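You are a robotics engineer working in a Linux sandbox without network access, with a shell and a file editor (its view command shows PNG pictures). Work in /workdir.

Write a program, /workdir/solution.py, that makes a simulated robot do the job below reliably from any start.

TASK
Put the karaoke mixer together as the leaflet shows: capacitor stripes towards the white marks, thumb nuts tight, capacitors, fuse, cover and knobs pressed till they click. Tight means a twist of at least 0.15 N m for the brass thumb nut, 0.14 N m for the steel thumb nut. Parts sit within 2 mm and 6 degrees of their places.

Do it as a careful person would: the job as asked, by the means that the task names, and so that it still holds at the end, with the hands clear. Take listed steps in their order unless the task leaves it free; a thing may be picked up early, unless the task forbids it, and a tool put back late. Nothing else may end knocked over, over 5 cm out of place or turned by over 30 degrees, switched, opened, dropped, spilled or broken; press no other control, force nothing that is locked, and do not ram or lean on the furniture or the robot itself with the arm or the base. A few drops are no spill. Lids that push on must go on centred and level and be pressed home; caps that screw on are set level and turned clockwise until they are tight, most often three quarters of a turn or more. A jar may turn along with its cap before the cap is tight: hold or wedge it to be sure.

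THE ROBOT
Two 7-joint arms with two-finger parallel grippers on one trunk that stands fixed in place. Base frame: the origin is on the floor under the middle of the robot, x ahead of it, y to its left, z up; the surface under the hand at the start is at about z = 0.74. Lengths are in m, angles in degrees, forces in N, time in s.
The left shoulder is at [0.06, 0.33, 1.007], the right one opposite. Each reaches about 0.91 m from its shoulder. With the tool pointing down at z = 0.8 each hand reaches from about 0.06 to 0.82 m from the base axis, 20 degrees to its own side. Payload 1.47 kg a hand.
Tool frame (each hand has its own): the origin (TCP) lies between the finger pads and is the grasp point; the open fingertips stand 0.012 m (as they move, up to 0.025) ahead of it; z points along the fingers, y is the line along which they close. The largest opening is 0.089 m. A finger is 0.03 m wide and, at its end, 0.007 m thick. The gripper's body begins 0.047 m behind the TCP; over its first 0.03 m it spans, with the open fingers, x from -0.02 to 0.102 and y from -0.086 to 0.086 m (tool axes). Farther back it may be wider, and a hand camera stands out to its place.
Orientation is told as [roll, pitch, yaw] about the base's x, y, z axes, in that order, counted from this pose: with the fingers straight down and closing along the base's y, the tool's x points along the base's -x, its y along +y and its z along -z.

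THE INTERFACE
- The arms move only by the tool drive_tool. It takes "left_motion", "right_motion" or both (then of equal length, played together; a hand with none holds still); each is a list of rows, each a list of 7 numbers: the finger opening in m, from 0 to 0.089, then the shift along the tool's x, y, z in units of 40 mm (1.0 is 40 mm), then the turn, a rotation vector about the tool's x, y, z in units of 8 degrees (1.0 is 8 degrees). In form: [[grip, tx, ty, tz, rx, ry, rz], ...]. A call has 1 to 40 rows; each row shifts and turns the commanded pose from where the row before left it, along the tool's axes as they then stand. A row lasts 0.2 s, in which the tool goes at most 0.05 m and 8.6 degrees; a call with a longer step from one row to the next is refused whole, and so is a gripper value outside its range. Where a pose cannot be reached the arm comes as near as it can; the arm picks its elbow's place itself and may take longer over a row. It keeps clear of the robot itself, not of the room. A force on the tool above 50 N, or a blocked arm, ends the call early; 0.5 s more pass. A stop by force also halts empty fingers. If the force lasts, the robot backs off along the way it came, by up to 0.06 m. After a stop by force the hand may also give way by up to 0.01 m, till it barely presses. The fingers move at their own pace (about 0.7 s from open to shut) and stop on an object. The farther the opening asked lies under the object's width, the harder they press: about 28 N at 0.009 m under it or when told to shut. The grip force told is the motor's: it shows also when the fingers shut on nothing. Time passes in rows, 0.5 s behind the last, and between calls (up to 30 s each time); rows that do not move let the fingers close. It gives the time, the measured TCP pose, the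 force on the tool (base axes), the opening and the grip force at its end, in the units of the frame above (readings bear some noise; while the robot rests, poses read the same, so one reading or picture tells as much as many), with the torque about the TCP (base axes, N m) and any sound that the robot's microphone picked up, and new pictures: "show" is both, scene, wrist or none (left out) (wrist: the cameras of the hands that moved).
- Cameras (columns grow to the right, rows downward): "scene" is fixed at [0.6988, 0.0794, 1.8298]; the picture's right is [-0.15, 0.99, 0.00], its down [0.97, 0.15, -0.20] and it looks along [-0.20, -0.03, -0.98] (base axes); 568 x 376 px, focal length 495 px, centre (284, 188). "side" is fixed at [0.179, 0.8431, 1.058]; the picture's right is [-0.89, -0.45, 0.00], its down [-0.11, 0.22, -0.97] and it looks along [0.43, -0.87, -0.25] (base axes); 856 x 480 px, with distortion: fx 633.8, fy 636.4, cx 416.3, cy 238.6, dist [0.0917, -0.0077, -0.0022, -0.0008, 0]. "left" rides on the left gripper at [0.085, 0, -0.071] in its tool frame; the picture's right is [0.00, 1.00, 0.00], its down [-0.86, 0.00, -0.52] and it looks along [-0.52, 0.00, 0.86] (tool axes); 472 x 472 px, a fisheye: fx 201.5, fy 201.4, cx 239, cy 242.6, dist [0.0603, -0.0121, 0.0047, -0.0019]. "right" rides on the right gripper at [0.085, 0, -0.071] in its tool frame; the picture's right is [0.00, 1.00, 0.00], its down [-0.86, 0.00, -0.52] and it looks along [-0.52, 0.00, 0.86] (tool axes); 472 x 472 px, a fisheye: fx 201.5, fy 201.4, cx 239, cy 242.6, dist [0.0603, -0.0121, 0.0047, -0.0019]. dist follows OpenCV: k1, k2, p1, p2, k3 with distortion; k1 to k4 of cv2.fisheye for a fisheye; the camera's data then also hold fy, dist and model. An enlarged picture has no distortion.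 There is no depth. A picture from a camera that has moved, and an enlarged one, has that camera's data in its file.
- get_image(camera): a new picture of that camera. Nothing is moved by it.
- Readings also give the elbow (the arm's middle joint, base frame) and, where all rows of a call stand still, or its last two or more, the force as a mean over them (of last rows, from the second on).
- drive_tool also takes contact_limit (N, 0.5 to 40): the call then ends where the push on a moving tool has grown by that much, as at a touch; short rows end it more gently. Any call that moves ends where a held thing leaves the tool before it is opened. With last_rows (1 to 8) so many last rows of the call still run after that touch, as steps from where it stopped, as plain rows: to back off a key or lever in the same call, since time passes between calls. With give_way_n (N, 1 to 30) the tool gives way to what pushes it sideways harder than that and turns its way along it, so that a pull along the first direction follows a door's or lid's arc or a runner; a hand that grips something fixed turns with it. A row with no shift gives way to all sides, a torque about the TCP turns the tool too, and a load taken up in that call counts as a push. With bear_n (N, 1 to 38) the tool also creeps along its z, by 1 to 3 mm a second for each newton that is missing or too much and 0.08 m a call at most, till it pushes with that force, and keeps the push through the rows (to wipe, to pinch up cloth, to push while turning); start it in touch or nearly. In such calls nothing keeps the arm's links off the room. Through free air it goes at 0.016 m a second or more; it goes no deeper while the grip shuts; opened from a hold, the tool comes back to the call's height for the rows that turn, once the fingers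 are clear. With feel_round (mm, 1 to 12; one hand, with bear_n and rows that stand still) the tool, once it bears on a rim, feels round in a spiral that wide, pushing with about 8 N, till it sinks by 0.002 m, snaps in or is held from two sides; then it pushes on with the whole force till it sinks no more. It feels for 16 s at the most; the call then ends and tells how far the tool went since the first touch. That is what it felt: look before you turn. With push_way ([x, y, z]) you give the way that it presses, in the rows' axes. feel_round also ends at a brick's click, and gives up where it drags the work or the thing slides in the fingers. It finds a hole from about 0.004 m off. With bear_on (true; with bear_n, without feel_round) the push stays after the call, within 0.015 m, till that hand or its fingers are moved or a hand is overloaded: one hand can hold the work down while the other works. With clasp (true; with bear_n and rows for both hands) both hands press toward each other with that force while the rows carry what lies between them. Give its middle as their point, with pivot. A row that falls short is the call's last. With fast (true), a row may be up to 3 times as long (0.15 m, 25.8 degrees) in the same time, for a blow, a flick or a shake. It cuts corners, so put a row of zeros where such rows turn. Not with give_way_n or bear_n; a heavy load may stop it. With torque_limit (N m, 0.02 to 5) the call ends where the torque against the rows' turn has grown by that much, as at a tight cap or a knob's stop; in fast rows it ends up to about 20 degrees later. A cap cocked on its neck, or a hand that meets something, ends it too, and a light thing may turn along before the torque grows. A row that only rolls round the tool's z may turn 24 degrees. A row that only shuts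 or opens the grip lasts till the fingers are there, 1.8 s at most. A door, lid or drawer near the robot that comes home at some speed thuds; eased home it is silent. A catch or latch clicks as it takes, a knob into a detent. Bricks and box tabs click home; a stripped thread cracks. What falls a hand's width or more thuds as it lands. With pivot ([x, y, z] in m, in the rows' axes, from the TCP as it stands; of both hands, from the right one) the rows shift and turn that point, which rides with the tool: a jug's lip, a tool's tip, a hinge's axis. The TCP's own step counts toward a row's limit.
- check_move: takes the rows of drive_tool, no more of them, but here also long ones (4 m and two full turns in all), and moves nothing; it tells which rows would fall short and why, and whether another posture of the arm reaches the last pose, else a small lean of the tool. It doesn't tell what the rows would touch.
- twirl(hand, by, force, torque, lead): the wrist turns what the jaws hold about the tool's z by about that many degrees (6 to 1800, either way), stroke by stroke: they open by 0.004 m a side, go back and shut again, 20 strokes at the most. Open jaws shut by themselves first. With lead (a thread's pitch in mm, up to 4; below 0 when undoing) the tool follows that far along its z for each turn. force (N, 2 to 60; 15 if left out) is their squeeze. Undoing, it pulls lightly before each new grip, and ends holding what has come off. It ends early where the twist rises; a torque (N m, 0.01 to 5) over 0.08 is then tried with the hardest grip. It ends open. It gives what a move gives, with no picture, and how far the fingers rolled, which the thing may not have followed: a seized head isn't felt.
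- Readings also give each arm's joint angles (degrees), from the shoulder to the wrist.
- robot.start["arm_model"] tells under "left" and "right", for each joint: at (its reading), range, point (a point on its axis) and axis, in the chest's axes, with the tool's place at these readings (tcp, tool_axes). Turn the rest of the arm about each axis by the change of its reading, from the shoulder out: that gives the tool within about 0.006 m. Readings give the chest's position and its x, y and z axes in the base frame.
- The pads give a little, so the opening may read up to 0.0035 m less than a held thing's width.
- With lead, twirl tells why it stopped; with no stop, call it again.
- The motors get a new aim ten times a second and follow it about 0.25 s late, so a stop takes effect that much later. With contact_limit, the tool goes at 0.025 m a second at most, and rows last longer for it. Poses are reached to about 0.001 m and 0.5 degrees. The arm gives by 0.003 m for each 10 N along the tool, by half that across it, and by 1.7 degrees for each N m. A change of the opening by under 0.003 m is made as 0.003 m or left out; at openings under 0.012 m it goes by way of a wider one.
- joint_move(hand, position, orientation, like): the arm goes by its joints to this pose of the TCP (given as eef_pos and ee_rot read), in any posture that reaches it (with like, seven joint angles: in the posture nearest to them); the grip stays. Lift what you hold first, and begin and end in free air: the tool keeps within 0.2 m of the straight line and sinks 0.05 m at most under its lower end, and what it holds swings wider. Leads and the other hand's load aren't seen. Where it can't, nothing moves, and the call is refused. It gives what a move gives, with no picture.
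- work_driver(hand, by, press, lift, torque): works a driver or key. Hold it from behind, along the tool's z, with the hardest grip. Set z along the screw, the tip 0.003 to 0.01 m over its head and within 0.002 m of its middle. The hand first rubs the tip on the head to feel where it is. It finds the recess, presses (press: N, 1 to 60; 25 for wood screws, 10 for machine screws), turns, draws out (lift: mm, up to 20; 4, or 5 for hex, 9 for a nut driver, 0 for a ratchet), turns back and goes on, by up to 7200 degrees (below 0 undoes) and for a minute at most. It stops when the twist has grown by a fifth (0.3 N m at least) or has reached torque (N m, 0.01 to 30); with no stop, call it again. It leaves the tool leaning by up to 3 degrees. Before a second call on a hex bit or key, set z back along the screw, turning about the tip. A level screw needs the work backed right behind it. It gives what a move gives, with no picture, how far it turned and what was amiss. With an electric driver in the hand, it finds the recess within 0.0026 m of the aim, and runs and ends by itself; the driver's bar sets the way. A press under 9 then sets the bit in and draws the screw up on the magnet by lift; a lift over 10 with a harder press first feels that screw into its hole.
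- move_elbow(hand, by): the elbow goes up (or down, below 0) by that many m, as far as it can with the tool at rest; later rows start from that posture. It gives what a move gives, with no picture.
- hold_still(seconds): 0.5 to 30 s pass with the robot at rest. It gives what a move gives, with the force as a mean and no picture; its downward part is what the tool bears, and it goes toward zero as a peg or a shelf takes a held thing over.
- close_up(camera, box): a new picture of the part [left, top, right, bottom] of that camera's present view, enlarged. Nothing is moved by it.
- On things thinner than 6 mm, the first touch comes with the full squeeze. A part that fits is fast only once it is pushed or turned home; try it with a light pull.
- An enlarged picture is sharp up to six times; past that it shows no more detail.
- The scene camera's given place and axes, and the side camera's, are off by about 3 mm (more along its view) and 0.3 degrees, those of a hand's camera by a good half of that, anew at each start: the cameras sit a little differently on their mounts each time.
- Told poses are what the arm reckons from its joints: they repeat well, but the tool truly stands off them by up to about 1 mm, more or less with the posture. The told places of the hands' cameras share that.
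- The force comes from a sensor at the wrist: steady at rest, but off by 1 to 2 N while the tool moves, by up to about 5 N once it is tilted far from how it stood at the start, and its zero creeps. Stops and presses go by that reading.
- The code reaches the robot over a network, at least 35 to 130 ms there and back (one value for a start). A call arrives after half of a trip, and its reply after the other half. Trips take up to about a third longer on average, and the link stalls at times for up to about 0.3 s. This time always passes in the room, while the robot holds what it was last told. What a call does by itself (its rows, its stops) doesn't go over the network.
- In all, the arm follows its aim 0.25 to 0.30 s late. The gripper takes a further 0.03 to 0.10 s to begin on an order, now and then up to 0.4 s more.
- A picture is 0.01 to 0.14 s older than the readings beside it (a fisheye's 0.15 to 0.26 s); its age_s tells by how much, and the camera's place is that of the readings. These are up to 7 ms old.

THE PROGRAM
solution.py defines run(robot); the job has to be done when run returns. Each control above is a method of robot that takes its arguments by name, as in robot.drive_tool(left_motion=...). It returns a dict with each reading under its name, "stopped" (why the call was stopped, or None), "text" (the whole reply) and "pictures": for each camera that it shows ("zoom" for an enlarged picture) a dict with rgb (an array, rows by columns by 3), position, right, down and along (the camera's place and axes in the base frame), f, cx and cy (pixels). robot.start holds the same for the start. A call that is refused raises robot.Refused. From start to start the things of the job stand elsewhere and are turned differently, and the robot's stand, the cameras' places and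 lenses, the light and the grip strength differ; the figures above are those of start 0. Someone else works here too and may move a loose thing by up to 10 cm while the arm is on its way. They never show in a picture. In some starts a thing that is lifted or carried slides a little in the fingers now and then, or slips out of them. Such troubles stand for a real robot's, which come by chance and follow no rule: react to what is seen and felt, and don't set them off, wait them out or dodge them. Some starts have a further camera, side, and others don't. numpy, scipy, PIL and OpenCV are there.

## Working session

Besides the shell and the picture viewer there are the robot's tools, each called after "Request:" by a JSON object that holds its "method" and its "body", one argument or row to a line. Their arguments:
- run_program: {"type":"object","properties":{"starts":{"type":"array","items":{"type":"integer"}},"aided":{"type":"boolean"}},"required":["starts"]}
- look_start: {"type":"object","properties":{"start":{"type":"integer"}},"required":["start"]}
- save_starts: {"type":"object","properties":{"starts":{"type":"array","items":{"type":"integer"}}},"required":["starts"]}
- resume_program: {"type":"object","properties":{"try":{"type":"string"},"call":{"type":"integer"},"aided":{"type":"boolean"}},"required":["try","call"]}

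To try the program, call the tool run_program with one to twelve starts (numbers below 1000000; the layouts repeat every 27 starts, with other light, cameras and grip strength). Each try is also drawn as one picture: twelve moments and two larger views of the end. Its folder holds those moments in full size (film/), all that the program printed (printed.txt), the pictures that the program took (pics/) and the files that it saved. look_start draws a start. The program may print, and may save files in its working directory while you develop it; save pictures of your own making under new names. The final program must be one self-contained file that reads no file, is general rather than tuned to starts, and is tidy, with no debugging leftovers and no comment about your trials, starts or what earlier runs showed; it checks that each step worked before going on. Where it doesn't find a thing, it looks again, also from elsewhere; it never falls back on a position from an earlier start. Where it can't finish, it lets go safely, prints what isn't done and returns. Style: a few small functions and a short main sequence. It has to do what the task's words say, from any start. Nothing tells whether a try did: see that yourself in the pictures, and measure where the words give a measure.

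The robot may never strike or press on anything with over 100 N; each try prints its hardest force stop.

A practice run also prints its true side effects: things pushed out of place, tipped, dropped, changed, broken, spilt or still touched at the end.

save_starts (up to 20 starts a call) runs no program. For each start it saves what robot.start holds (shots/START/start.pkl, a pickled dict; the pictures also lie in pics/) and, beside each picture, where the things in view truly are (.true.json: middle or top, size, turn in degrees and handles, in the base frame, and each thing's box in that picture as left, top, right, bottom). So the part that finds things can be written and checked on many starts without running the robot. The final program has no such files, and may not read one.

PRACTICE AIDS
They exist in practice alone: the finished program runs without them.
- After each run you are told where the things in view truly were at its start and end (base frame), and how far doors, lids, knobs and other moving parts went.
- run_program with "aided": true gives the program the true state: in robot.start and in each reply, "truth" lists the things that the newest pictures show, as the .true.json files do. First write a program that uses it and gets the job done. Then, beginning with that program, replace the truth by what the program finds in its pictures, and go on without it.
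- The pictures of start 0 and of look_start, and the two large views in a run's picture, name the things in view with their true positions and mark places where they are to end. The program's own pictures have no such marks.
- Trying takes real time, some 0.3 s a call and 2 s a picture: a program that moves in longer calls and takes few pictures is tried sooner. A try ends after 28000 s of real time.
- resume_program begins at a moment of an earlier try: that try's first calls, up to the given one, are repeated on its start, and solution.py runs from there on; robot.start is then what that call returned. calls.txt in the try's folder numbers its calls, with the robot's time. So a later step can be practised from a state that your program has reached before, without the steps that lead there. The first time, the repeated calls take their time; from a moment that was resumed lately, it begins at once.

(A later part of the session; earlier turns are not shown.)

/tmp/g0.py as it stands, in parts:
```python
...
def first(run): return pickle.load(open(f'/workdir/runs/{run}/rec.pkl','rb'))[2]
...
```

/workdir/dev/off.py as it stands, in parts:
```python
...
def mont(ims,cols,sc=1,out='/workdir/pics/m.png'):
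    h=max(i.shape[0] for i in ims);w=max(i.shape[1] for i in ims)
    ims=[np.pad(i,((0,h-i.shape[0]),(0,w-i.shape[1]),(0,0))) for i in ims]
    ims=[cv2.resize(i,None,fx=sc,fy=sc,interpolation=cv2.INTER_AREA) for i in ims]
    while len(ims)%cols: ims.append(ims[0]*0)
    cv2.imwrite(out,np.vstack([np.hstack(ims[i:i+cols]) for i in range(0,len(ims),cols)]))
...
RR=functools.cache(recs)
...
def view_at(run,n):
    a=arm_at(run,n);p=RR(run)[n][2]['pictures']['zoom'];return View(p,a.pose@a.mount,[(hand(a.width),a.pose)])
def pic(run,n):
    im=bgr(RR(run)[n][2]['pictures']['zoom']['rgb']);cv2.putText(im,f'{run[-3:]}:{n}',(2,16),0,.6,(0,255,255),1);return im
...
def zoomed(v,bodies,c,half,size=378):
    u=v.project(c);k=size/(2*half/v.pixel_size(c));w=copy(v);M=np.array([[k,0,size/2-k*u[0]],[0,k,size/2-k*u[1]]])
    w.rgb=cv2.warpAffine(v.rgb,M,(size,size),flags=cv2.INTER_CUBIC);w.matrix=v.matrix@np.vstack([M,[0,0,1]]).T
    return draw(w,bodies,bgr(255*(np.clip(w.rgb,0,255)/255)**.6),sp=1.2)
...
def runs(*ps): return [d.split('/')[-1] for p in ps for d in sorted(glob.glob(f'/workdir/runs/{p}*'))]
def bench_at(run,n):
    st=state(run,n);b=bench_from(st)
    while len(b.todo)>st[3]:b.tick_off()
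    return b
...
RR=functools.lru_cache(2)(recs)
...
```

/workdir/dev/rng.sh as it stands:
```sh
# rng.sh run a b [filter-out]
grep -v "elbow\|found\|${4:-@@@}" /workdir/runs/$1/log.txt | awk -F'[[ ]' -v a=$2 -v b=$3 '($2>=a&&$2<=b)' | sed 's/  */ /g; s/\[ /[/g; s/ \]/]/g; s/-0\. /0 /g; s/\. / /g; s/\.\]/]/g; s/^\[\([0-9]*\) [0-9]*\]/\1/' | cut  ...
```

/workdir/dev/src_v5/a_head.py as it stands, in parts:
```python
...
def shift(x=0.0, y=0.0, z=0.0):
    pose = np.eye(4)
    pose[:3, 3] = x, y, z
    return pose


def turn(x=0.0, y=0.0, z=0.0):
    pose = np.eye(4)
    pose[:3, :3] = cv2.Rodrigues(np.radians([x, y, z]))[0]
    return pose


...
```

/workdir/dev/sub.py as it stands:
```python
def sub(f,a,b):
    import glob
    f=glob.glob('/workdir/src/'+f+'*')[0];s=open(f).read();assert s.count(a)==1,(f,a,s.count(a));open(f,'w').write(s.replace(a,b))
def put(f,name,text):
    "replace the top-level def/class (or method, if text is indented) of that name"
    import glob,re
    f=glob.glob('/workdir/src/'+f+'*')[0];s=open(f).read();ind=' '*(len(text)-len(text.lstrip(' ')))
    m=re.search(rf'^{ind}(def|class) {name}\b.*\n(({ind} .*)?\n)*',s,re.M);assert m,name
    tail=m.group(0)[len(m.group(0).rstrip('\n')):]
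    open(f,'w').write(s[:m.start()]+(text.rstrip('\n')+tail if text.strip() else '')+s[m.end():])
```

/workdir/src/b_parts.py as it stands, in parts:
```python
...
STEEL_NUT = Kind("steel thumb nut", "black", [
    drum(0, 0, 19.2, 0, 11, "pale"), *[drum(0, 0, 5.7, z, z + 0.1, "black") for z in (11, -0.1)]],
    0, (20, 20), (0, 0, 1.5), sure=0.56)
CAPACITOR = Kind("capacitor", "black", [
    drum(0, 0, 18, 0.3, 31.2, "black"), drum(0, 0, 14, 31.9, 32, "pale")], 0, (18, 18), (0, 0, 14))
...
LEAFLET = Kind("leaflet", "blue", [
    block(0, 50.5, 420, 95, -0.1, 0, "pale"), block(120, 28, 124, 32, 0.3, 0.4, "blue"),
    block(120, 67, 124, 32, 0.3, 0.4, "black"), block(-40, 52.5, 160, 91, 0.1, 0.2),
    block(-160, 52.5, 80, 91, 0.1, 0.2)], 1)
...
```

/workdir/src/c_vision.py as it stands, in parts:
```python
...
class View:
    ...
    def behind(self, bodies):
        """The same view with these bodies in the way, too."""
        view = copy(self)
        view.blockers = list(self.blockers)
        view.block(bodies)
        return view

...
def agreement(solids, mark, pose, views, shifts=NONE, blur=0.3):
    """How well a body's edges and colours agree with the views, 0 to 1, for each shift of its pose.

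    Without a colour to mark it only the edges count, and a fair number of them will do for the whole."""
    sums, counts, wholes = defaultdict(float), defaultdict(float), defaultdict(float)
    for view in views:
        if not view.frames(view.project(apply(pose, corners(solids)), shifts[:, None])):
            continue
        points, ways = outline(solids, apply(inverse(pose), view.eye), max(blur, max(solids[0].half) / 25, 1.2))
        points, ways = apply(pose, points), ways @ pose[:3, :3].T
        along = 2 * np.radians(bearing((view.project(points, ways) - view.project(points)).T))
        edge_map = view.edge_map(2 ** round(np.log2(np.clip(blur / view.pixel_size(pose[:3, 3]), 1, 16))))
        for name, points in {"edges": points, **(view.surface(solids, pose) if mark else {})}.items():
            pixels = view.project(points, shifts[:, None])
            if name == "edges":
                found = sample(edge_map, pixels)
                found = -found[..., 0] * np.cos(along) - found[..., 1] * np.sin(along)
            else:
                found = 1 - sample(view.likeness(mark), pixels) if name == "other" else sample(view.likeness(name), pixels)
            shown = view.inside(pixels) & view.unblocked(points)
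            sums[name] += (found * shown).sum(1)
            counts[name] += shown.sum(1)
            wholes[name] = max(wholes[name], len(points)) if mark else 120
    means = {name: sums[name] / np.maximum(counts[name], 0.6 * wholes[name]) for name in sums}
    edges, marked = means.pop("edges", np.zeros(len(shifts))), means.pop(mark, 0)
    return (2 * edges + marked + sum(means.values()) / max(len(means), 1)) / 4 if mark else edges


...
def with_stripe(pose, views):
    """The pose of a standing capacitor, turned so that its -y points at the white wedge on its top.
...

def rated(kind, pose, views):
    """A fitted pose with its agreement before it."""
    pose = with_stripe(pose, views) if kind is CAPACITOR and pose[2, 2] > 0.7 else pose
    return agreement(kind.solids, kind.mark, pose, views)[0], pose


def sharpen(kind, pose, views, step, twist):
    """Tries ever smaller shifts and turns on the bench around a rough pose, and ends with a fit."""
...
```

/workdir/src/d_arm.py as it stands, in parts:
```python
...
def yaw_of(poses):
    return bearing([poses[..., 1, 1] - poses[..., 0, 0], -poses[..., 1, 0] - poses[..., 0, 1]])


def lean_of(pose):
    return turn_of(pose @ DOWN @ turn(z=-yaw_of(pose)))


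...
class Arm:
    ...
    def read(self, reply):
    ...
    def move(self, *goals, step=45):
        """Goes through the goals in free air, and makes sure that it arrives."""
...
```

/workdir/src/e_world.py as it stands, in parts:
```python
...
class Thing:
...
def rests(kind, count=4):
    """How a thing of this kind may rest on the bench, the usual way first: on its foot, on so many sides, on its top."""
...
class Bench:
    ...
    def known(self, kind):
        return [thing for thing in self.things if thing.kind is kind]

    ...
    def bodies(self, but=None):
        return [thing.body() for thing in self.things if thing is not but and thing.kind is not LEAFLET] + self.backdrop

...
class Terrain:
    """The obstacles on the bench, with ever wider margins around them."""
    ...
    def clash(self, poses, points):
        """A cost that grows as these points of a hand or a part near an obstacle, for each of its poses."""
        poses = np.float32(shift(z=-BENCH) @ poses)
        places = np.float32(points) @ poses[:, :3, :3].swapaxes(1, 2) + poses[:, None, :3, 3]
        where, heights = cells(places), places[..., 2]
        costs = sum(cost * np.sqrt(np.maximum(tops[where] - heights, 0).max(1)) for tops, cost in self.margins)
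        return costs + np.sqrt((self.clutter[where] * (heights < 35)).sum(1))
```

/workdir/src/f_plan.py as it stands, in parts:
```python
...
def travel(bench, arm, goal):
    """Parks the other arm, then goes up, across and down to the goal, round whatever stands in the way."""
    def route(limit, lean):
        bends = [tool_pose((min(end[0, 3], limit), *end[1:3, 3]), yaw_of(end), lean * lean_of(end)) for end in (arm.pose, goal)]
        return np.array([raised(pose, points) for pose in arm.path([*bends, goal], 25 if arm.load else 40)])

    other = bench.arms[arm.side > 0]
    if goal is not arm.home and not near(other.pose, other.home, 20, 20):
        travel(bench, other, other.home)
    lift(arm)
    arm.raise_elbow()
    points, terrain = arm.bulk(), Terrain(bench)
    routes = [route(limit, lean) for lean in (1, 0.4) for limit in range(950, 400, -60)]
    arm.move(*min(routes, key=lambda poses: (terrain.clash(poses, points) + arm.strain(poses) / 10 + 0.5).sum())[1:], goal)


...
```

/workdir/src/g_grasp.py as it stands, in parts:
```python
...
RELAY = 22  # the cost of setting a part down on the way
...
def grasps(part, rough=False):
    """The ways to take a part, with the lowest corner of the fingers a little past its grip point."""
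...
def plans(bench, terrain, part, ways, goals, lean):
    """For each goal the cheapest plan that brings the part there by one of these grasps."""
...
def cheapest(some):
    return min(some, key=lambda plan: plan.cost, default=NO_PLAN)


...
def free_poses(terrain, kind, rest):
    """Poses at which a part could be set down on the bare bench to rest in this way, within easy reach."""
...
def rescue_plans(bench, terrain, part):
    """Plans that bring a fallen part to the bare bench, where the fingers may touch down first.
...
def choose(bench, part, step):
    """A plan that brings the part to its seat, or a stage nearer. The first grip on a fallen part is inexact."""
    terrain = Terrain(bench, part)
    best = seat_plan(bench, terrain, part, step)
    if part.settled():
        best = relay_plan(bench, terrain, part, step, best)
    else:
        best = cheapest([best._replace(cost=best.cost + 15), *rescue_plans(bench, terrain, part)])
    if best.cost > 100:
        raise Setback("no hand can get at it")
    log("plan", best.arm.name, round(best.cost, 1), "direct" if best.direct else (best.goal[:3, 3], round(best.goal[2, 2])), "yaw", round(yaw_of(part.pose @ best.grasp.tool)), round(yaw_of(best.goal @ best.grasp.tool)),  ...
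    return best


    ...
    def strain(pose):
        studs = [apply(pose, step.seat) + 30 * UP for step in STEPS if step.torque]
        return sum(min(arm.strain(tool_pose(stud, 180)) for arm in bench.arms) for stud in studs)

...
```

```bash
cd /workdir && cat > /tmp/k3.py <<'X'
exec(open('/workdir/dev/off.py').read())
R=RR('029_start223')
print(R[200][2]['text'][:900])
print(np.array(R[200][1]['right_motion']).round(2))
mont([pic('029_start223',n) for n in (190,198,208,213,218,217)],3,.7)
X
python3 /tmp/k3.py; sh dev/rng.sh 029_start223 213 230; ls runs/029_start223/film; sed -n 198,203p runs/029_start223/calls.txt | cut -c1-200
```

```text
time_s: 417.1
left_eef_pos: [0.4012, 0.4207, 0.9498]
left_ee_rot: [0.1, -0.1, 44.8]
left_force: [-0.2, -0.3, 0.0]
left_moment: [0.06, -0.04, -0.01]
left_gripper_width: 0.0659
left_finger_force: 0.0
left_joint angles: [-6.0, -21.9, -8.1, 141.3, -3.7, 60.4, -146.9]
left_elbow: [-0.0009, 0.331, 1.2979]
right_eef_pos: [0.5771, -0.1986, 0.8153]
right_ee_rot: [-0.1, -0.1, -83.8]
right_force: [-0.1, 0.5, 0.8]
right_moment: [-0.06, 0.0, 0.0]
right_gripper_width: 0.034
right_finger_force: 26.8
right_joint angles: [4.9, 23.7, 10.0, 112.6, -5.8, 44.2, -77.9]
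right_elbow: [0.224, -0.3069, 1.254]
right joints allow a turn about the tool's z of: [290.0, -130.0]
chest position: [0.0001, -0.0, 1.0069]
chest axes: [[1.0, 0.0, 0.0], [0.0, 1.0, 0.0], [0.0, 0.0, 1.0]]
stops so far: 1, the hardest at 50 N
stopped in row 18 (right hand): the force on the tool passed its limit at 50 N (the readings are from af
[[ 0.02 -0.17 -0.35  0.01  0.   -0.   -1.01]
 [ 0.02 -0.12 -0.37 -0.    0.   -0.   -1.01]
 [ 0.02 -0.06 -0.38 -0.    0.   -0.   -1.01]
 [ 0.02 -0.01 -0.39 -0.    0.   -0.   -1.01]
 [ 0.02  0.05 -0.39 -0.    0.   -0.   -1.01]
 [ 0.02  0.1  -0.38 -0.    0.   -0.   -1.01]
 [ 0.02  0.15 -0.36 -0.    0.    0.   -1.01]
 [ 0.02  0.2  -0.33 -0.    0.    0.   -1.01]
 [ 0.02  0.25 -0.3  -0.    0.    0.   -1.01]
 [ 0.02  0.29 -0.26 -0.    0.    0.   -1.01]
 [ 0.02  0.32 -0.22 -0.    0.    0.   -1.01]
 [ 0.02  0.35 -0.17 -0.    0.    0.   -1.01]
 [ 0.02  0.37 -0.12 -0.    0.    0.   -1.01]
 [ 0.02  0.38 -0.07 -0.    0.    0.   -1.01]
 [ 0.02  0.39 -0.02 -0.    0.    0.   -1.01]
 [ 0.02  0.39  0.04  0.    0.    0.   -1.01]
 [ 0.02 -0.   -0.    0.89  0.   -0.   -0.  ]
 [ 0.02  0.    0.    0.    0.    0.    0.  ]]
213 at grip 0 [-0.3 0 -0] [0 0 0] 0.62 34.0
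218 in hand 0 [0 0 -0] [0 0 -0] 0.64 34.0
218 mixer 0.41 [-0.3 0.1 -0] -0.1
220 lowered [0.1 0.4 0.3]
220 SUNK 0 [0.1 0.4 0.3]
226 mixer 0.47 [0.1 0.1 0] -0.0
226 CHECK heat sink 0 [-0.1 -0.3 1.1] [0 0 0.2] 0.72
226 ===== tone board 
226 plan left 1.6 direct yaw 89 96 lean [0 -0] 25
00_0s.png
01_27s.png
02_81s.png
03_105s.png
04_132s.png
05_275s.png
06_343s.png
07_427s.png
08_538s.png
09_723s.png
10_903s.png
11_1108s.png
198 411.1 s close_up
199 412.8 s drive_tool
200 417.1 s drive_tool
201 418.4 s drive_tool
202 421.3 s drive_tool
203 423.3 s drive_tool
```

```bash
cd /workdir; for f in runs/0[12]*/log.txt; do awk -v f=${f:5:13} '/=====/{s=$0} /passed its limit/{print f, substr(s,index(s,"=====")+6), substr($0,1,125)}' $f; done | sed 's/the force on the tool passed its limit//; s/drive_tool stopped in//; s/(the.*//' | tail -50
```

```text
021_start144/ fuse  [238 561]    >  row 5 (right hand):  at 50 N 
021_start157/ fuse  [216 543]    > drive_tool heard: snap|stopped in row 8 (right hand):  at 50 N 
022_start169/ fuse  [187 449]    > drive_tool heard: snap|stopped in row 4 (right hand):  at 50 N 
027_start119/ fuse  [246 507]    > drive_tool heard: snap|stopped in row 5 (right hand):  at 50 N 
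029_start223/ heat sink  [200 417]    >  row 18 (right hand):  at 50 N 
```

View /workdir/pics/m.png

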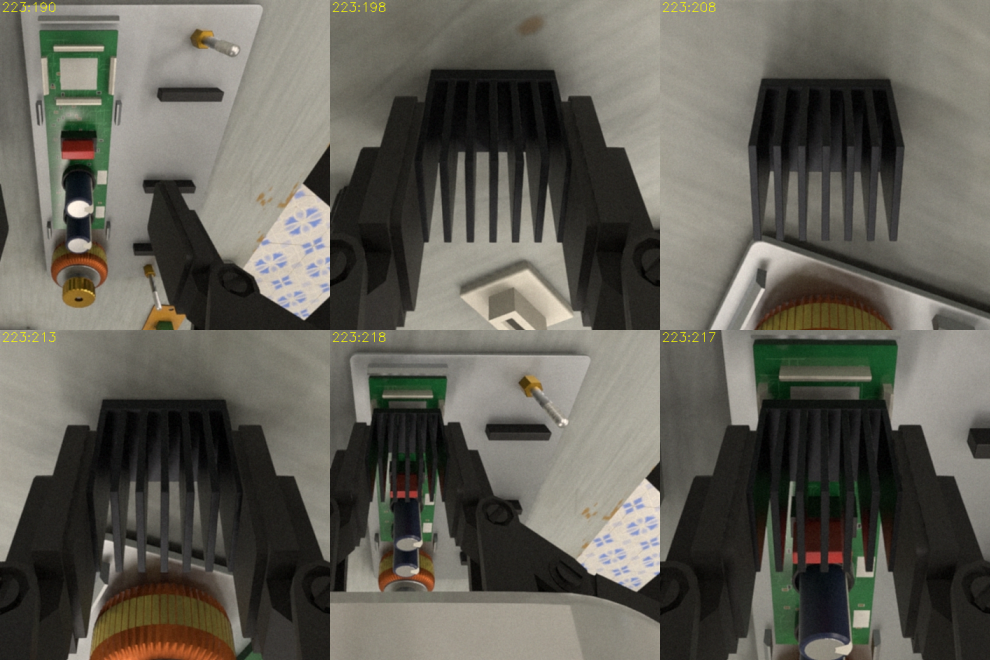

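```bash
cd /workdir && cat > /tmp/e9.py <<'X'
exec(open('/workdir/dev/sub.py').read())
sub('f_','''    arm.move(*min(routes, key=lambda poses: (terrain.clash(poses, points) + arm.strain(poses) / 10 + 0.5).sum())[1:], goal)''',
'''    way = min(routes, key=lambda poses: (terrain.clash(poses, points) + arm.strain(poses) / 10 + 0.5).sum())
    arm.move(*way[1:], *[goal + share * (way[-1] - goal) for share in (0.9, 0.6, 0.3, 0.1, 0)])''')
sub('f_','up, across and down to the goal','up, across and gently down to the goal')
X
python3 /tmp/e9.py; cat > /tmp/k4.py <<'X'
exec(open('/workdir/dev/off.py').read())
b=bench_at('029_start226',388)
part=b.known(STEEL_NUT)[-1];print(part.pose)
for P in (part.pose,shift(520,140,740)@turn(z=90)@rests(STEEL_NUT)[1],shift(520,140,740)@turn(z=-90)@rests(STEEL_NUT)[1],shift(520,140,740)@turn(z=0)@rests(STEEL_NUT)[1],shift(520,140,740)@turn(z=180)@rests(STEEL_NUT)[1]):
    part.pose=P;T=Terrain(b,part);print('axis',P[:3,2])
    ps=sorted(rescue_plans(b,T,part),key=lambda p:p.cost)
    for p in [ps[0]]+[p for p in ps if p.goal[2,2]>.7][:2]:
        print('  ',p.arm.name,round(p.cost,1),p.goal[:3,3],p.goal[:3,2],round(yaw_of(P@p.grasp.tool)),lean_of(P@p.grasp.tool),lean_of(p.goal@p.grasp.tool))
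mont([pic('029_start226',n) for n in (345,358,369,392,404,415,449,464,611,625,640,663)],4,.6)
X
python3 /tmp/k4.py; grep found runs/029_start226/log.txt | awk -F'[[ ]' '$2>300' | cut -c1-120
```

```text
[[ -1.   -0.   -0.  520. ]
 [  0.   -0.   -1.  140. ]
 [  0.   -1.    0.  749.6]
 [  0.    0.    0.    1. ]]
axis [-0. -1.  0.]
   left 39.3 [625.  105.  749.6] [-0. -1.  0.] 180 [-0. -0. -0.] [-0. -0. -0.]
   right 44.9 [590.  70. 740.] [0. 0. 1.] -90 [56. -0.  0.] [-17.   -29.44   0.  ]
   right 44.9 [625.  70. 740.] [0. 0. 1.] -90 [56. -0.  0.] [-17.   -29.44   0.  ]
axis [0. 1. 0.]
   left 8.5 [520.  70. 740.] [0. 0. 1.] 90 [-64.   0.   0.] [13.   22.52  0.  ]
   left 8.5 [520.  70. 740.] [0. 0. 1.] 90 [-64.   0.   0.] [13.   22.52  0.  ]
   left 8.5 [520. 105. 740.] [0. 0. 1.] 90 [-64.   0.   0.] [13.   22.52  0.  ]
axis [ 0. -1.  0.]
   left 39.3 [625.  105.  749.6] [-0. -1.  0.] 180 [0. 0. 0.] [0. 0. 0.]
   right 44.9 [590.  70. 740.] [0. 0. 1.] -90 [56.  0.  0.] [-17.   -29.44   0.  ]
   right 44.9 [625.  70. 740.] [0. 0. 1.] -90 [56.  0.  0.] [-17.   -29.44   0.  ]
axis [1. 0. 0.]
   right 39.5 [590.   70.  749.6] [-0. -1.  0.] -90 [-0.  0. -0.] [0. 0. 0.]
   left 79.6 [555.  70. 740.] [0. 0. 1.] 180 [ 0. 30.  0.] [-51.96 -30.    -0.  ]
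   left 79.6 [695.   0. 740.] [0. 0. 1.] 180 [ 0. 30.  0.] [-51.96 -30.    -0.  ]
axis [-1.  0.  0.]
   right 19.3 [520.  70. 740.] [0. 0. 1.] 180 [ -0. -64.   0.] [13.   22.52  0.  ]
   right 19.3 [520.  70. 740.] [0. 0. 1.] 180 [ -0. -64.   0.] [13.   22.52  0.  ]
   right 19.4 [520.  70. 740.] [0. 0. 1.] 180 [ -0. -64.   0.] [-22.52 -13.     0.  ]
[311 597] found steel thumb nut 0.64 [731.8 128.9 740. ] 0 True
[401 1006] found steel thumb nut 0.47 [519.9 139.8 749.6] -84 [  5.6 -56.7   0. ]
[459 1113] found steel thumb nut 0.44 [485.3  35.6 740. ] 0 True
[474 1149] found steel thumb nut 0.43 [536.8 -32.7 779.6] -6 [56.7 -5.6 -0. ]
[488 1180] found steel thumb nut 0.48 [389.4 -95.2 740. ] 0 True
[500 1211] found steel thumb nut 0.42 [330.4 -36.  755.6] -166 [-55.2 -14.    0. ]
[515 1249] found steel thumb nut 0.45 [197.8  75.  740. ] 0 True
[583 1489] found steel thumb nut 0.47 [ 507.4 -404.9  740. ] 0 True
[595 1508] found steel thumb nut 0.44 [ 573.3 -295.   755.6] 40 [43.9 36.3  0. ]
[607 1532] found steel thumb nut 0.46 [ 597.3 -289.5  755.6] -188 [-56.5   7.8   0. ]
[636 1603] found steel thumb nut 0.51 [537.7 138.2 749.6] -2 [57.  -1.7  0. ]
[658 1641] found steel thumb nut 0.42 [529.4 137.8 740. ] 0 True
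[728 1739] found steel thumb nut 0.51 [ 669.4 -364.8  740. ] 0 True
[740 1758] found steel thumb nut 0.45 [ 676.3 -237.8  740. ] 0 True
```

View /workdir/pics/m.png

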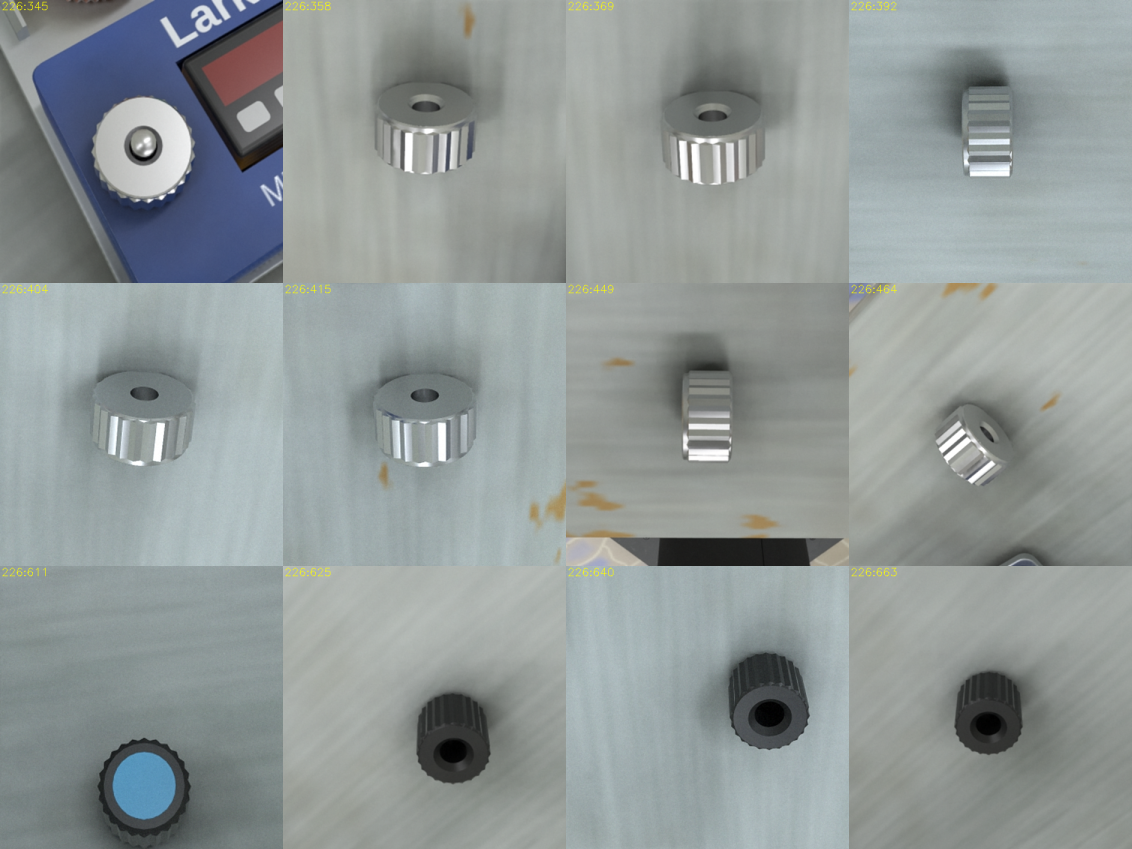

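```bash
cd /workdir && grep -n "gently" src/f_plan.py | head -2; cat > /tmp/k5.py <<'X'
exec(open('/workdir/dev/off.py').read())
run='029_start226';K=STEEL_NUT;ims=[]
L=lambda x,y,yaw,z=740:shift(x,y,z)@turn(z=yaw)@rests(K)[1]
for n,P in ((358,L(485,35,-90)),(392,L(520,140,-90)),(404,L(520,140,-84)),(449,L(485,35,-90)),(611,L(597.3,-289.5,-188,746)),(640,L(537.7,138.2,-2)),(598,L(573.3,-295,40,746)),(504,L(330.4,-36,-166,746))):
    v=view_at(run,n);q,Q=sharpen(K,P,[v],3,5)
    e=lambda Q:(agreement(K.solids,None,Q,[v])[0]).round(2)
    q2,Q2=sharpen(replace(K,mark=None),P,[v],3,5)
    print(n,q.round(2),e(Q),(Q-P)[:3,3],'edges only',q2.round(2),(Q2-P)[:3,3],agreement(K.solids,K.mark,Q2,[v]).round(2))
    ims.append(zoomed(v,[(K.solids,Q)],Q[:3,3],25,280))
mont(ims,4)
X
python3 /tmp/k5.py
```

```text
18:    """Parks the other arm, then goes up, across and gently down to the goal, round whatever stands in the way."""
358 0.51 0.32 [ 0.73  1.37 -0.  ] edges only 0.32 [ 0.19  1.49 -0.  ] [0.45]
392 0.37 0.33 [ 3.88  0.59 -0.  ] edges only 0.49 [ 1.51  0.54 -0.  ] [0.46]
404 0.65 0.36 [ 0.07  0.15 -0.  ] edges only 0.36 [ 0.07  0.15 -0.  ] [0.65]
449 0.35 0.27 [ 5.19  0.01 -0.  ] edges only 0.43 [ 2.71  0.01 -0.  ] [0.43]
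611 0.5 0.03 [ 0.04 -1.91  0.  ] edges only 0.09 [ 0.24 -0.33  0.  ] [0.51]
640 0.34 0.2 [ 0.23 -5.02 -0.  ] edges only 0.2 [ 0.23 -5.02 -0.  ] [0.34]
598 0.45 0.11 [ 4.8   4.93 -0.  ] edges only 0.13 [-3.53  1.11  0.  ] [0.25]
504 0.31 0.12 [-0.79 -0.7   0.  ] edges only 0.12 [-0.79 -0.7   0.  ] [0.31]
```

View /workdir/pics/m.png

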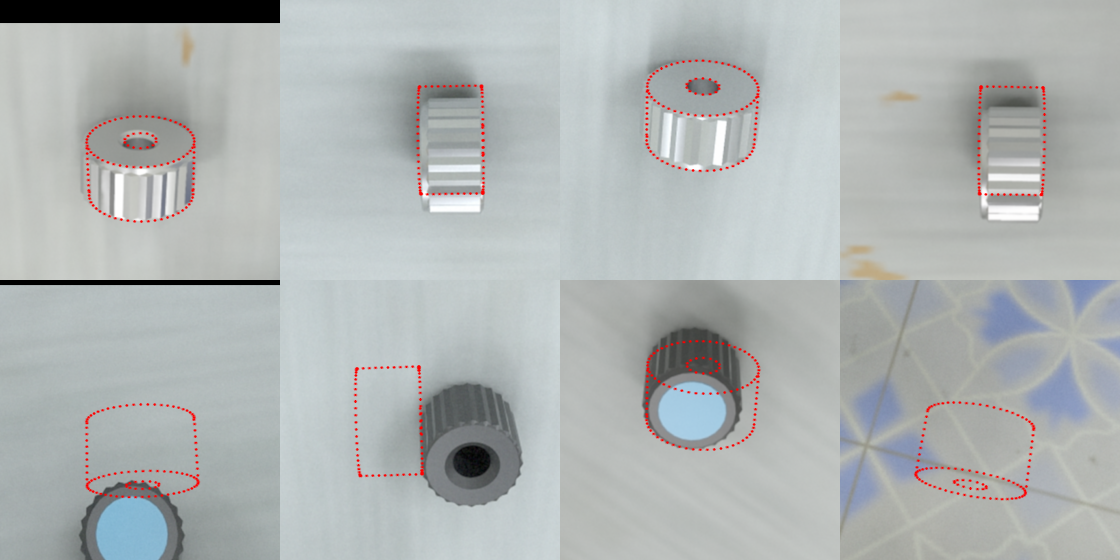

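```bash
cd /workdir && cat > /tmp/k6.py <<'X'
exec(open('/workdir/dev/off.py').read())
S=defaultdict(list)
for run in runs('029','025','024'):
    try: b=bench_at(run,50)
    except Exception as e: continue
    R=RR(run);base=[view_at(run,i) for i in [i for i,(n,k,r) in enumerate(R[:49]) if n=='close_up'][8:20]]
    for t in b.things:
        vs=[v.behind(b.bodies(t) if t.kind is not LEAFLET else []) for v in base]
        S[t.kind.name].append((agreement(t.kind.solids,None,t.pose,vs)[0],agreement(t.kind.solids,t.kind.mark,t.pose,vs)[0]))
for k,v in S.items():
    v=np.array(v);print(f'{k:16}',len(v),np.quantile(v[:,0],[0,.1,.5]),np.quantile(v[:,1],[0,.1,.5]),'max ratio',(v[:,1]/v[:,0]).max().round(2))
X
python3 /tmp/k6.py
```

```text
chassis          25 [0.   0.45 0.51] [0.   0.6  0.67] max ratio nan
face plate       25 [0.   0.55 0.65] [0.   0.75 0.8 ] max ratio nan
cover            25 [0.   0.54 0.63] [0.   0.66 0.73] max ratio nan
leaflet          25 [0.   0.35 0.42] [0.   0.57 0.59] max ratio nan
transformer      24 [0.47 0.48 0.6 ] [0.73 0.73 0.8 ] max ratio 1.53
tone board       25 [0.   0.53 0.58] [0.   0.62 0.72] max ratio nan
black knob       75 [0.   0.53 0.69] [0.   0.72 0.81] max ratio nan
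brass thumb nut  25 [0.   0.54 0.67] [0.   0.72 0.78] max ratio nan
fuse             24 [0.   0.43 0.57] [0.   0.68 0.76] max ratio nan
capacitor        50 [0.   0.42 0.55] [0.   0.57 0.64] max ratio nan
heat sink        25 [0.   0.41 0.51] [0.   0.64 0.68] max ratio nan
silver knob      25 [0.   0.37 0.44] [0.   0.65 0.69] max ratio nan
clamp disc       24 [0.39 0.43 0.53] [0.6  0.65 0.71] max ratio 1.59
radio module     25 [0.   0.51 0.58] [0.   0.6  0.77] max ratio nan
steel thumb nut  50 [0.   0.41 0.56] [0.   0.54 0.66] max ratio nan/tmp/k6.py:11: RuntimeWarning: invalid value encountered in divide
  v=np.array(v);print(f'{k:16}',len(v),np.quantile(v[:,0],[0,.1,.5]),np.quantile(v[:,1],[0,.1,.5]),'max ratio',(v[:,1]/v[:,0]).max().round(2))
```

```bash
cd /workdir && cat /tmp/d2.py; cat dev/droptest2.py; cat dev/fall.sh; cat /tmp/d9.py
```

```text
import os;os.environ['OMP_NUM_THREADS']=os.environ['OPENBLAS_NUM_THREADS']='1'
exec(open('/workdir/dev/off.py').read())
cv2.setNumThreads(1)
D=pickle.load(open('/tmp/D26.pkl','rb'))
def one(i):
    run,n,name,ns,P,t=D[i];kind=KINDS[name];b=bench_at(run,n)
    extra=[([block(0,0,*np.multiply(d[5]['size'][:2],1e3),d[5]['foot_top_z'][0]*1e3,d[5]['foot_top_z'][1]*1e3)],shift(*np.multiply(d[5]['centre'][:2],1e3))@turn(z=d[5]['yaw'])) for d in D[:i] if d[0]==run and d[5]]
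    b.backdrop=b.backdrop+extra
    vs=[view_at(run,j).behind(b.bodies()) for j in ns];t0=time.time();m=len(b.things);L=[];note=b.note
    b.note=lambda f,v:(L.extend(best_first(f)),note(f,v));b.find_fallen(kind,vs)
    c=lambda th:th.region().mean(0)-(np.multiply(t['centre'],1e3) if t else 0)
    th=b.things[-1] if len(b.things)>m else None
    f=lambda th:f"{[s for s,x in L if x is th][0]:.2f} {c(th).round()} tilt {np.degrees(np.arccos(min(1,th.pose[2,2]))):.0f} {'S' if th.settled() else ''}"
    ref=th or (L and L[0][1]);o=[x for s,x in L if length(c(x)-c(ref))>15][:1]
    print(i,name,'true',t and t['tilt'],t and round(t['foot_top_z'][0]*1e3-740),'|',f(th) if th else 'NONE '+(f(ref) if ref else ''),'| next',*map(f,o),f'{time.time()-t0:.0f}s',flush=True)
    return i,th and th.pose
if __name__=='__main__':
    import multiprocessing as mp
    I=list(map(int,sys.argv[1:])) or range(len(D))
    with mp.Pool(2) as p: out=p.map(one,I,3)
    pickle.dump(out,open('/tmp/F26.pkl','wb'))
import os
_line_up=line_up;_S=int(os.getcwd()[-3:]);_rng=np.random.default_rng(_S);_done=set()
def line_up(bench,arm,step,seat):
    k=17-len(bench.todo)
    if k in(3,5,6,8,12,14) and k not in _done:
        _done.add(k);T=Terrain(bench);F=free_poses(T,TRANSFORMER,np.eye(4))[::12,:3,3];c=min(F,key=lambda p:length(p-(600,150*arm.side,740)));s=arm.side
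        travel(bench,arm,tool_pose(c+(0,15*s,75),90*s,(-_rng.uniform(50,75)*s,0,0)))
        w=arm.opening;arm.opening=round(arm.width+12);L,arm.load=arm.load,None;arm.drive([STILL]);arm.set_fingers(w);arm.load=L
        log('FORCED',step.kind.name,save(bench));raise Setback('forced')
    return _line_up(bench,arm,step,seat)
def _run(robot):
    bench=Bench(robot);attempt(robot,bench,calibrate);attempt(robot,bench,prepare)
    K=(BRASS_NUT,STEEL_NUT)[_S%2];t=bench.known(K)[-1];t.pose=t.pose@overturned(K);bench.fallen.add(K)
    while len(bench.todo)>2:
        if not attempt(robot,bench,install):
            k=bench.todo.pop(0).kind;log('SKIP',k.name);bench.things=[t for t in bench.things if t.settled()]
            for t in bench.known(k)[sum(s.kind is k for s in bench.todo):]:bench.things.remove(t)
            if k in(BOARD,FACE_PLATE,TRANSFORMER):break
    attempt(robot,bench,park);log('END',len(bench.todo))
for d in /workdir/runs/$1*; do echo "## ${d##*start}"; awk '/missing/{f=1} f' $d/log.txt | grep "FORCED\|SETBACK\|SKIP\|found\|Error\|END" | grep -v "SETBACK forced" | sed 's/ [0-9]*\] / /; s/^\[//; s/  */ /g; s/SETBACK/S/; s/\([0-9][0-9]\)\.[0-9]*/\1/g' | cut -c1-75 | uniq | head -60; done
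exec(open('/workdir/dev/off.py').read())
for run,n in(('027_start108',50),('027_start111',160)):
  for kind in(KNOB,BIG_KNOB,RADIO,STEEL_NUT,BRASS_NUT,CAPACITOR,HEAT_SINK,FUSE,TRANSFORMER):
    b=bench_at(run,n);step=[s for s in STEPS if s.kind is kind][0];b.things=[t for t in b.things if t.settled()];P=free_poses(Terrain(b),kind,np.eye(4))[40]
    for pose in [P@r for r in rests(kind)[1:]]+[b.mixer.pose@shift(*step.seat)@overturned(kind)]*bool(step.torque):
        o=[]
        for _ in range(5):
            try:p=choose(b,Thing(kind,pose),step)
            except Setback:o+=['NONE'];break
            o+=[f'{pose[2,2]:.0f}>{p.goal[2,2]:.0f}:{p.cost:.0f}']
            if p.direct:break
            pose=p.goal
        print(kind.name,*o,end=' | ')
  print()
```

```bash
cd /workdir && sed -i 's/L=\[\];note=b.note/L=[];note=b.credible/; s/b.note=lambda f,v:(L.extend(best_first(f)),note(f,v))/b.credible=lambda f:(L.extend(best_first(f)),note(L))[1]/' /tmp/d2.py && (time python3 /tmp/d2.py > /tmp/before.txt) 2>&1 | grep real; sort -n /tmp/before.txt | wc -l
```

```text
real	5m51.352s
41
```

```bash
cd /workdir && cat > /tmp/e10.py <<'X'
exec(open('/workdir/dev/sub.py').read())
sub('c_','''    edges, marked = means.pop("edges", np.zeros(len(shifts))), means.pop(mark, 0)
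''','''    edges = means.pop("edges", np.zeros(len(shifts)))
    marked = means.pop(mark, edges)
''')
put('c_','rated','''def rated(kind, pose, views):
    """A fitted pose with its agreement before it. Colours do not make up for edges that are not there."""
    pose = with_stripe(pose, views) if kind is CAPACITOR and pose[2, 2] > 0.7 else pose
    overall, edges = (agreement(kind.solids, mark, pose, views)[0] for mark in (kind.mark, None))
    return min(overall, 2 * edges), pose
''')
put('g_','rescue_plans','''def lay_plans(bench, terrain, part, rest):
    """Plans that lay a fallen part on the bare bench to rest in this way; the fingers may touch down first."""
    goals = shift(z=4) @ free_poses(terrain, part.kind, rest)
    found = plans(bench, terrain, part, grasps(part, rough=True), goals, 65)
    return [plan._replace(goal=shift(z=-4) @ plan.goal) for plan in found]


def rescue_plan(bench, terrain, part, best):
    """The cheapest of this plan, one that rights a fallen part, and one that lays it so that it can be righted."""
    usual, *others = rests(part.kind)
    best, headings = cheapest([best, *lay_plans(bench, terrain, part, usual)]), []
    for plan in sorted((plan for rest in others for plan in lay_plans(bench, terrain, part, rest)), key=lambda plan: plan.cost):
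        if RELAY + plan.cost + 5 < best.cost and all(heading @ plan.goal[:3, 2] < 0.9 for heading in headings):
            headings.append(plan.goal[:3, 2])
            onward = cheapest(lay_plans(bench, terrain, Thing(part.kind, plan.goal), usual))
            best = cheapest([best, plan._replace(cost=RELAY + plan.cost + onward.cost)])
    return best
''')
sub('g_','''cheapest([best._replace(cost=best.cost + 15), *rescue_plans(bench, terrain, part)])''','''rescue_plan(bench, terrain, part, best._replace(cost=best.cost + 15))''')
X
python3 /tmp/e10.py; python3 /tmp/d2.py > /tmp/after.txt; paste -d'\n' <(sort -n /tmp/before.txt) <(sort -n /tmp/after.txt) | sed 's/  */ /g; s/\[ /[/g; s/\.\([] ]\)/\1/g; s/ [0-9]*s$//' | awk 'NR%2{print;next}{sub(/^[^|]*/,"      ");print}' | cut -c1-100
```

```text
0 capacitor true 0 0 | 0.64 [-0 0 0] tilt 0 S | next 0.51 [25 -51 -7] tilt 90
      | 0.64 [-0 0 0] tilt 0 S | next 0.51 [25 -51 -7] tilt 90
1 black knob true 180 0 | 0.57 [0 0 -0] tilt 180 | next 0.44 [46 -44 -4] tilt 22
      | 0.74 [0 0 -0] tilt 180 | next 0.44 [46 -44 -4] tilt 22
2 steel thumb nut true 0 16 | 0.61 [-0 1 -1] tilt 1 | next 0.59 [68 -42 -12] tilt 90
      | 0.61 [-0 1 -1] tilt 1 | next 0.58 [68 -42 -12] tilt 90
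3 clamp disc true 0 7 | 0.62 [0 1 -1] tilt 0 | next 0.57 [-33 -57 13] tilt 90
      | 0.62 [0 1 -1] tilt 0 | next 0.57 [-33 -57 13] tilt 90
4 radio module true 0 7 | 0.65 [0 2 1] tilt 1 | next 0.48 [20 16 3] tilt 90
      | 0.65 [0 2 1] tilt 1 | next 0.48 [20 16 3] tilt 90
5 tone board true 10 14 | 0.68 [-0 1 -1] tilt 10 | next 0.41 [-1 -4 -21] tilt 0
      | 0.68 [-0 1 -1] tilt 10 | next 0.41 [-1 -4 -21] tilt 0
6 brass thumb nut true 0 7 | 0.69 [1 -1 -1] tilt 0 | next 0.32 [-113 122 -1] tilt 90
      | 0.69 [1 -1 -1] tilt 0 | next 0.27 [-113 122 -1] tilt 90
7 silver knob true None None | 0.69 [618 -51 754] tilt 0 | next 0.42 [529 35 753] tilt 90
      | 0.69 [618 -51 754] tilt 0 | next 0.39 [528 36 759] tilt 90
8 face plate true 18 7 | 0.67 [1 -1 -1] tilt 19 | next 0.49 [-1 4 14] tilt 0
      | 0.67 [1 -1 -1] tilt 19 | next 0.27 [-1 4 14] tilt 0
9 black knob true 0 -740 | NONE 0.47 [116 -99 747] tilt 25 | next 0.40 [209 39 734] tilt 96
      | NONE 0.47 [116 -99 747] tilt 25 | next 0.36 [126 -97 734] tilt 25
10 fuse true None None | NONE | next
      | NONE | next
11 steel thumb nut true 180 -740 | 0.54 [643 114 750] tilt 90 | next 0.54 [624 116 750] tilt 90
      | 0.48 [643 114 750] tilt 90 | next 0.51 [561 112 740] tilt 89
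12 transformer true 90 -1 | 0.63 [3 -0 -1] tilt 90 | next 0.47 [-92 131 -14] tilt 0
      | 0.63 [3 -0 -1] tilt 90 | next 0.41 [6 -1 -16] tilt 9
13 cover true None None | 0.49 [530 -21 765] tilt 0 S | next 0.42 [539 -16 740] tilt 18
      | 0.47 [530 -21 765] tilt 0 S | next 0.42 [539 -16 740] tilt 18
14 capacitor true 90 -743 | NONE 0.44 [195 221 756] tilt 171 | next 0.42 [78 154 747] tilt 180
      | NONE 0.44 [195 221 756] tilt 171 | next 0.42 [78 154 747] tilt 180
15 steel thumb nut true 180 0 | 0.64 [1 0 -1] tilt 0 S | next 0.53 [47 -68 10] tilt 90
      | 0.64 [1 0 -1] tilt 0 S | next 0.48 [47 -68 16] tilt 90
16 clamp disc true 0 7 | 0.58 [2 0 -1] tilt 0 | next 0.57 [-72 115 -7] tilt 0 S
      | 0.58 [2 0 -1] tilt 0 | next 0.53 [-77 108 -3] tilt 16
17 radio module true 164 7 | NONE 0.43 [1 0 1] tilt 165 | next 0.37 [12 -8 6] tilt 90
      | 0.56 [1 0 1] tilt 165 | next 0.47 [118 42 38] tilt 179
18 tone board true 25 0 | 0.61 [2 0 -1] tilt 25 | next 0.22 [-14 -3 22] tilt 0
      | 0.61 [2 0 -1] tilt 25 | next 0.13 [-14 4 16] tilt 0
19 black knob true 90 -3 | 0.70 [-0 -1 1] tilt 90 | next 0.52 [32 -84 13] tilt 23
      | 0.70 [-0 -1 1] tilt 90 | next 0.52 [32 -84 13] tilt 23
20 capacitor true 90 -2 | 0.48 [-1 1 -0] tilt 90 | next 0.44 [146 96 30] tilt 90
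      | 0.48 [-1 1 -0] tilt 90 | next 0.42 [58 -140 12] tilt 90
21 fuse true 90 0 | 0.65 [-1 0 0] tilt 90 | next
      | 0.65 [-1 0 0] tilt 90 | next
22 steel thumb nut true 0 7 | 0.66 [0 -0 -1] tilt 0 | next 0.57 [-58 122 -7] tilt 0 S
      | 0.66 [0 -0 -1] tilt 0 | next 0.57 [-58 122 -7] tilt 0 S
23 transformer true 90 -744 | NONE 0.34 [-375 88 746] tilt 90 | next 0.30 [-421 99 733] tilt 0
      | NONE 0.34 [-375 88 746] tilt 90 | next 0.29 [-386 104 736] tilt 99
24 cover true None None | 0.71 [495 -36 775] tilt 3 | next 0.55 [495 -30 795] tilt 0
      | 0.71 [495 -36 775] tilt 3 | next 0.55 [495 -30 795] tilt 0
25 capacitor true 90 -1 | 0.52 [188 186 24] tilt 90 | next 0.48 [208 189 24] tilt 90
      | 0.52 [188 186 24] tilt 90 | next 0.47 [-61 147 -24] tilt 155
26 heat sink true 0 0 | 0.72 [1 -0 0] tilt 0 S | next 0.56 [71 88 23] tilt 90
      | 0.72 [1 -0 0] tilt 0 S | next 0.56 [71 88 23] tilt 90
27 brass thumb nut true 0 7 | 0.74 [-0 0 -1] tilt 0 | next 0.29 [-116 47 -1] tilt 90
      | 0.74 [-0 0 -1] tilt 0 | next 0.34 [-116 42 -1] tilt 71
28 silver knob true None None | 0.73 [463 -194 748] tilt 0 S | next 0.34 [577 -298 771] tilt 90
      | 0.73 [463 -194 748] tilt 0 S | next 0.42 [506 -171 766] tilt 180
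29 black knob true 0 7 | 0.78 [0 -1 -1] tilt 0 | next 0.54 [-31 -43 -1] tilt 0
      | 0.78 [0 -1 -1] tilt 0 | next 0.54 [-31 -43 -1] tilt 0
30 face plate true 27 0 | 0.74 [-0 -1 1] tilt 27 | next
      | 0.74 [-0 -1 1] tilt 27 | next
31 black knob true 0 0 | 0.71 [1 1 0] tilt 0 S | next 0.35 [-50 -125 19] tilt 90
      | 0.71 [1 1 0] tilt 0 S | next 0.38 [100 118 24] tilt 180
32 capacitor true 90 -2 | 0.50 [-2 0 0] tilt 90 | next 0.55 [72 -14 32] tilt 76
      | 0.50 [-2 0 0] tilt 90 | next 0.41 [42 -51 48] tilt 90
33 fuse true 90 7 | 0.64 [-1 -1 -1] tilt 90 | next 0.45 [5 -7 11] tilt 90
      | 0.64 [-1 -1 -1] tilt 90 | next 0.32 [8 -6 11] tilt 90
34 steel thumb nut true 180 7 | 0.54 [-38 -78 9] tilt 90 | next 0.51 [-2 0 -1] tilt 0
      | 0.47 [103 -98 -8] tilt 0 S | next 0.52 [1 0 -1] tilt 22
35 transformer true 12 -4 | 0.69 [-1 0 -3] tilt 0 S | next 0.50 [-1 5 16] tilt 90
      | 0.69 [-1 0 -3] tilt 0 S | next 0.28 [-1 -5 16] tilt 90
36 cover true None None | NONE 0.40 [258 -254 771] tilt 0 | next 0.40 [269 -242 765] tilt 0 S
      | NONE 0.33 [262 -250 790] tilt 25 | next 0.29 [581 -147 784] tilt 15
37 capacitor true 90 -1 | 0.47 [1 -0 -0] tilt 90 | next 0.49 [-20 -38 -3] tilt 96
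      | 0.47 [1 -0 -0] tilt 90 | next 0.49 [-20 -38 -3] tilt 96
38 steel thumb nut true 180 0 | 0.60 [1 -0 -1] tilt 0 S | next 0.53 [82 -30 10] tilt 90
      | 0.60 [1 -0 -1] tilt 0 S | next 0.49 [126 -74 28] tilt 90
39 clamp disc true 19 -2 | 0.64 [-1 1 -1] tilt 18 | next 0.55 [-77 76 15] tilt 90
      | 0.64 [-1 1 -1] tilt 18 | next 0.46 [-38 -103 -1] tilt 33
40 tone board true 14 0 | 0.58 [1 -1 0] tilt 13 | next 0.41 [6 -15 -0] tilt 15
      | 0.58 [1 -1 0] tilt 13 | next 0.41 [6 -15 -0] tilt 15
```

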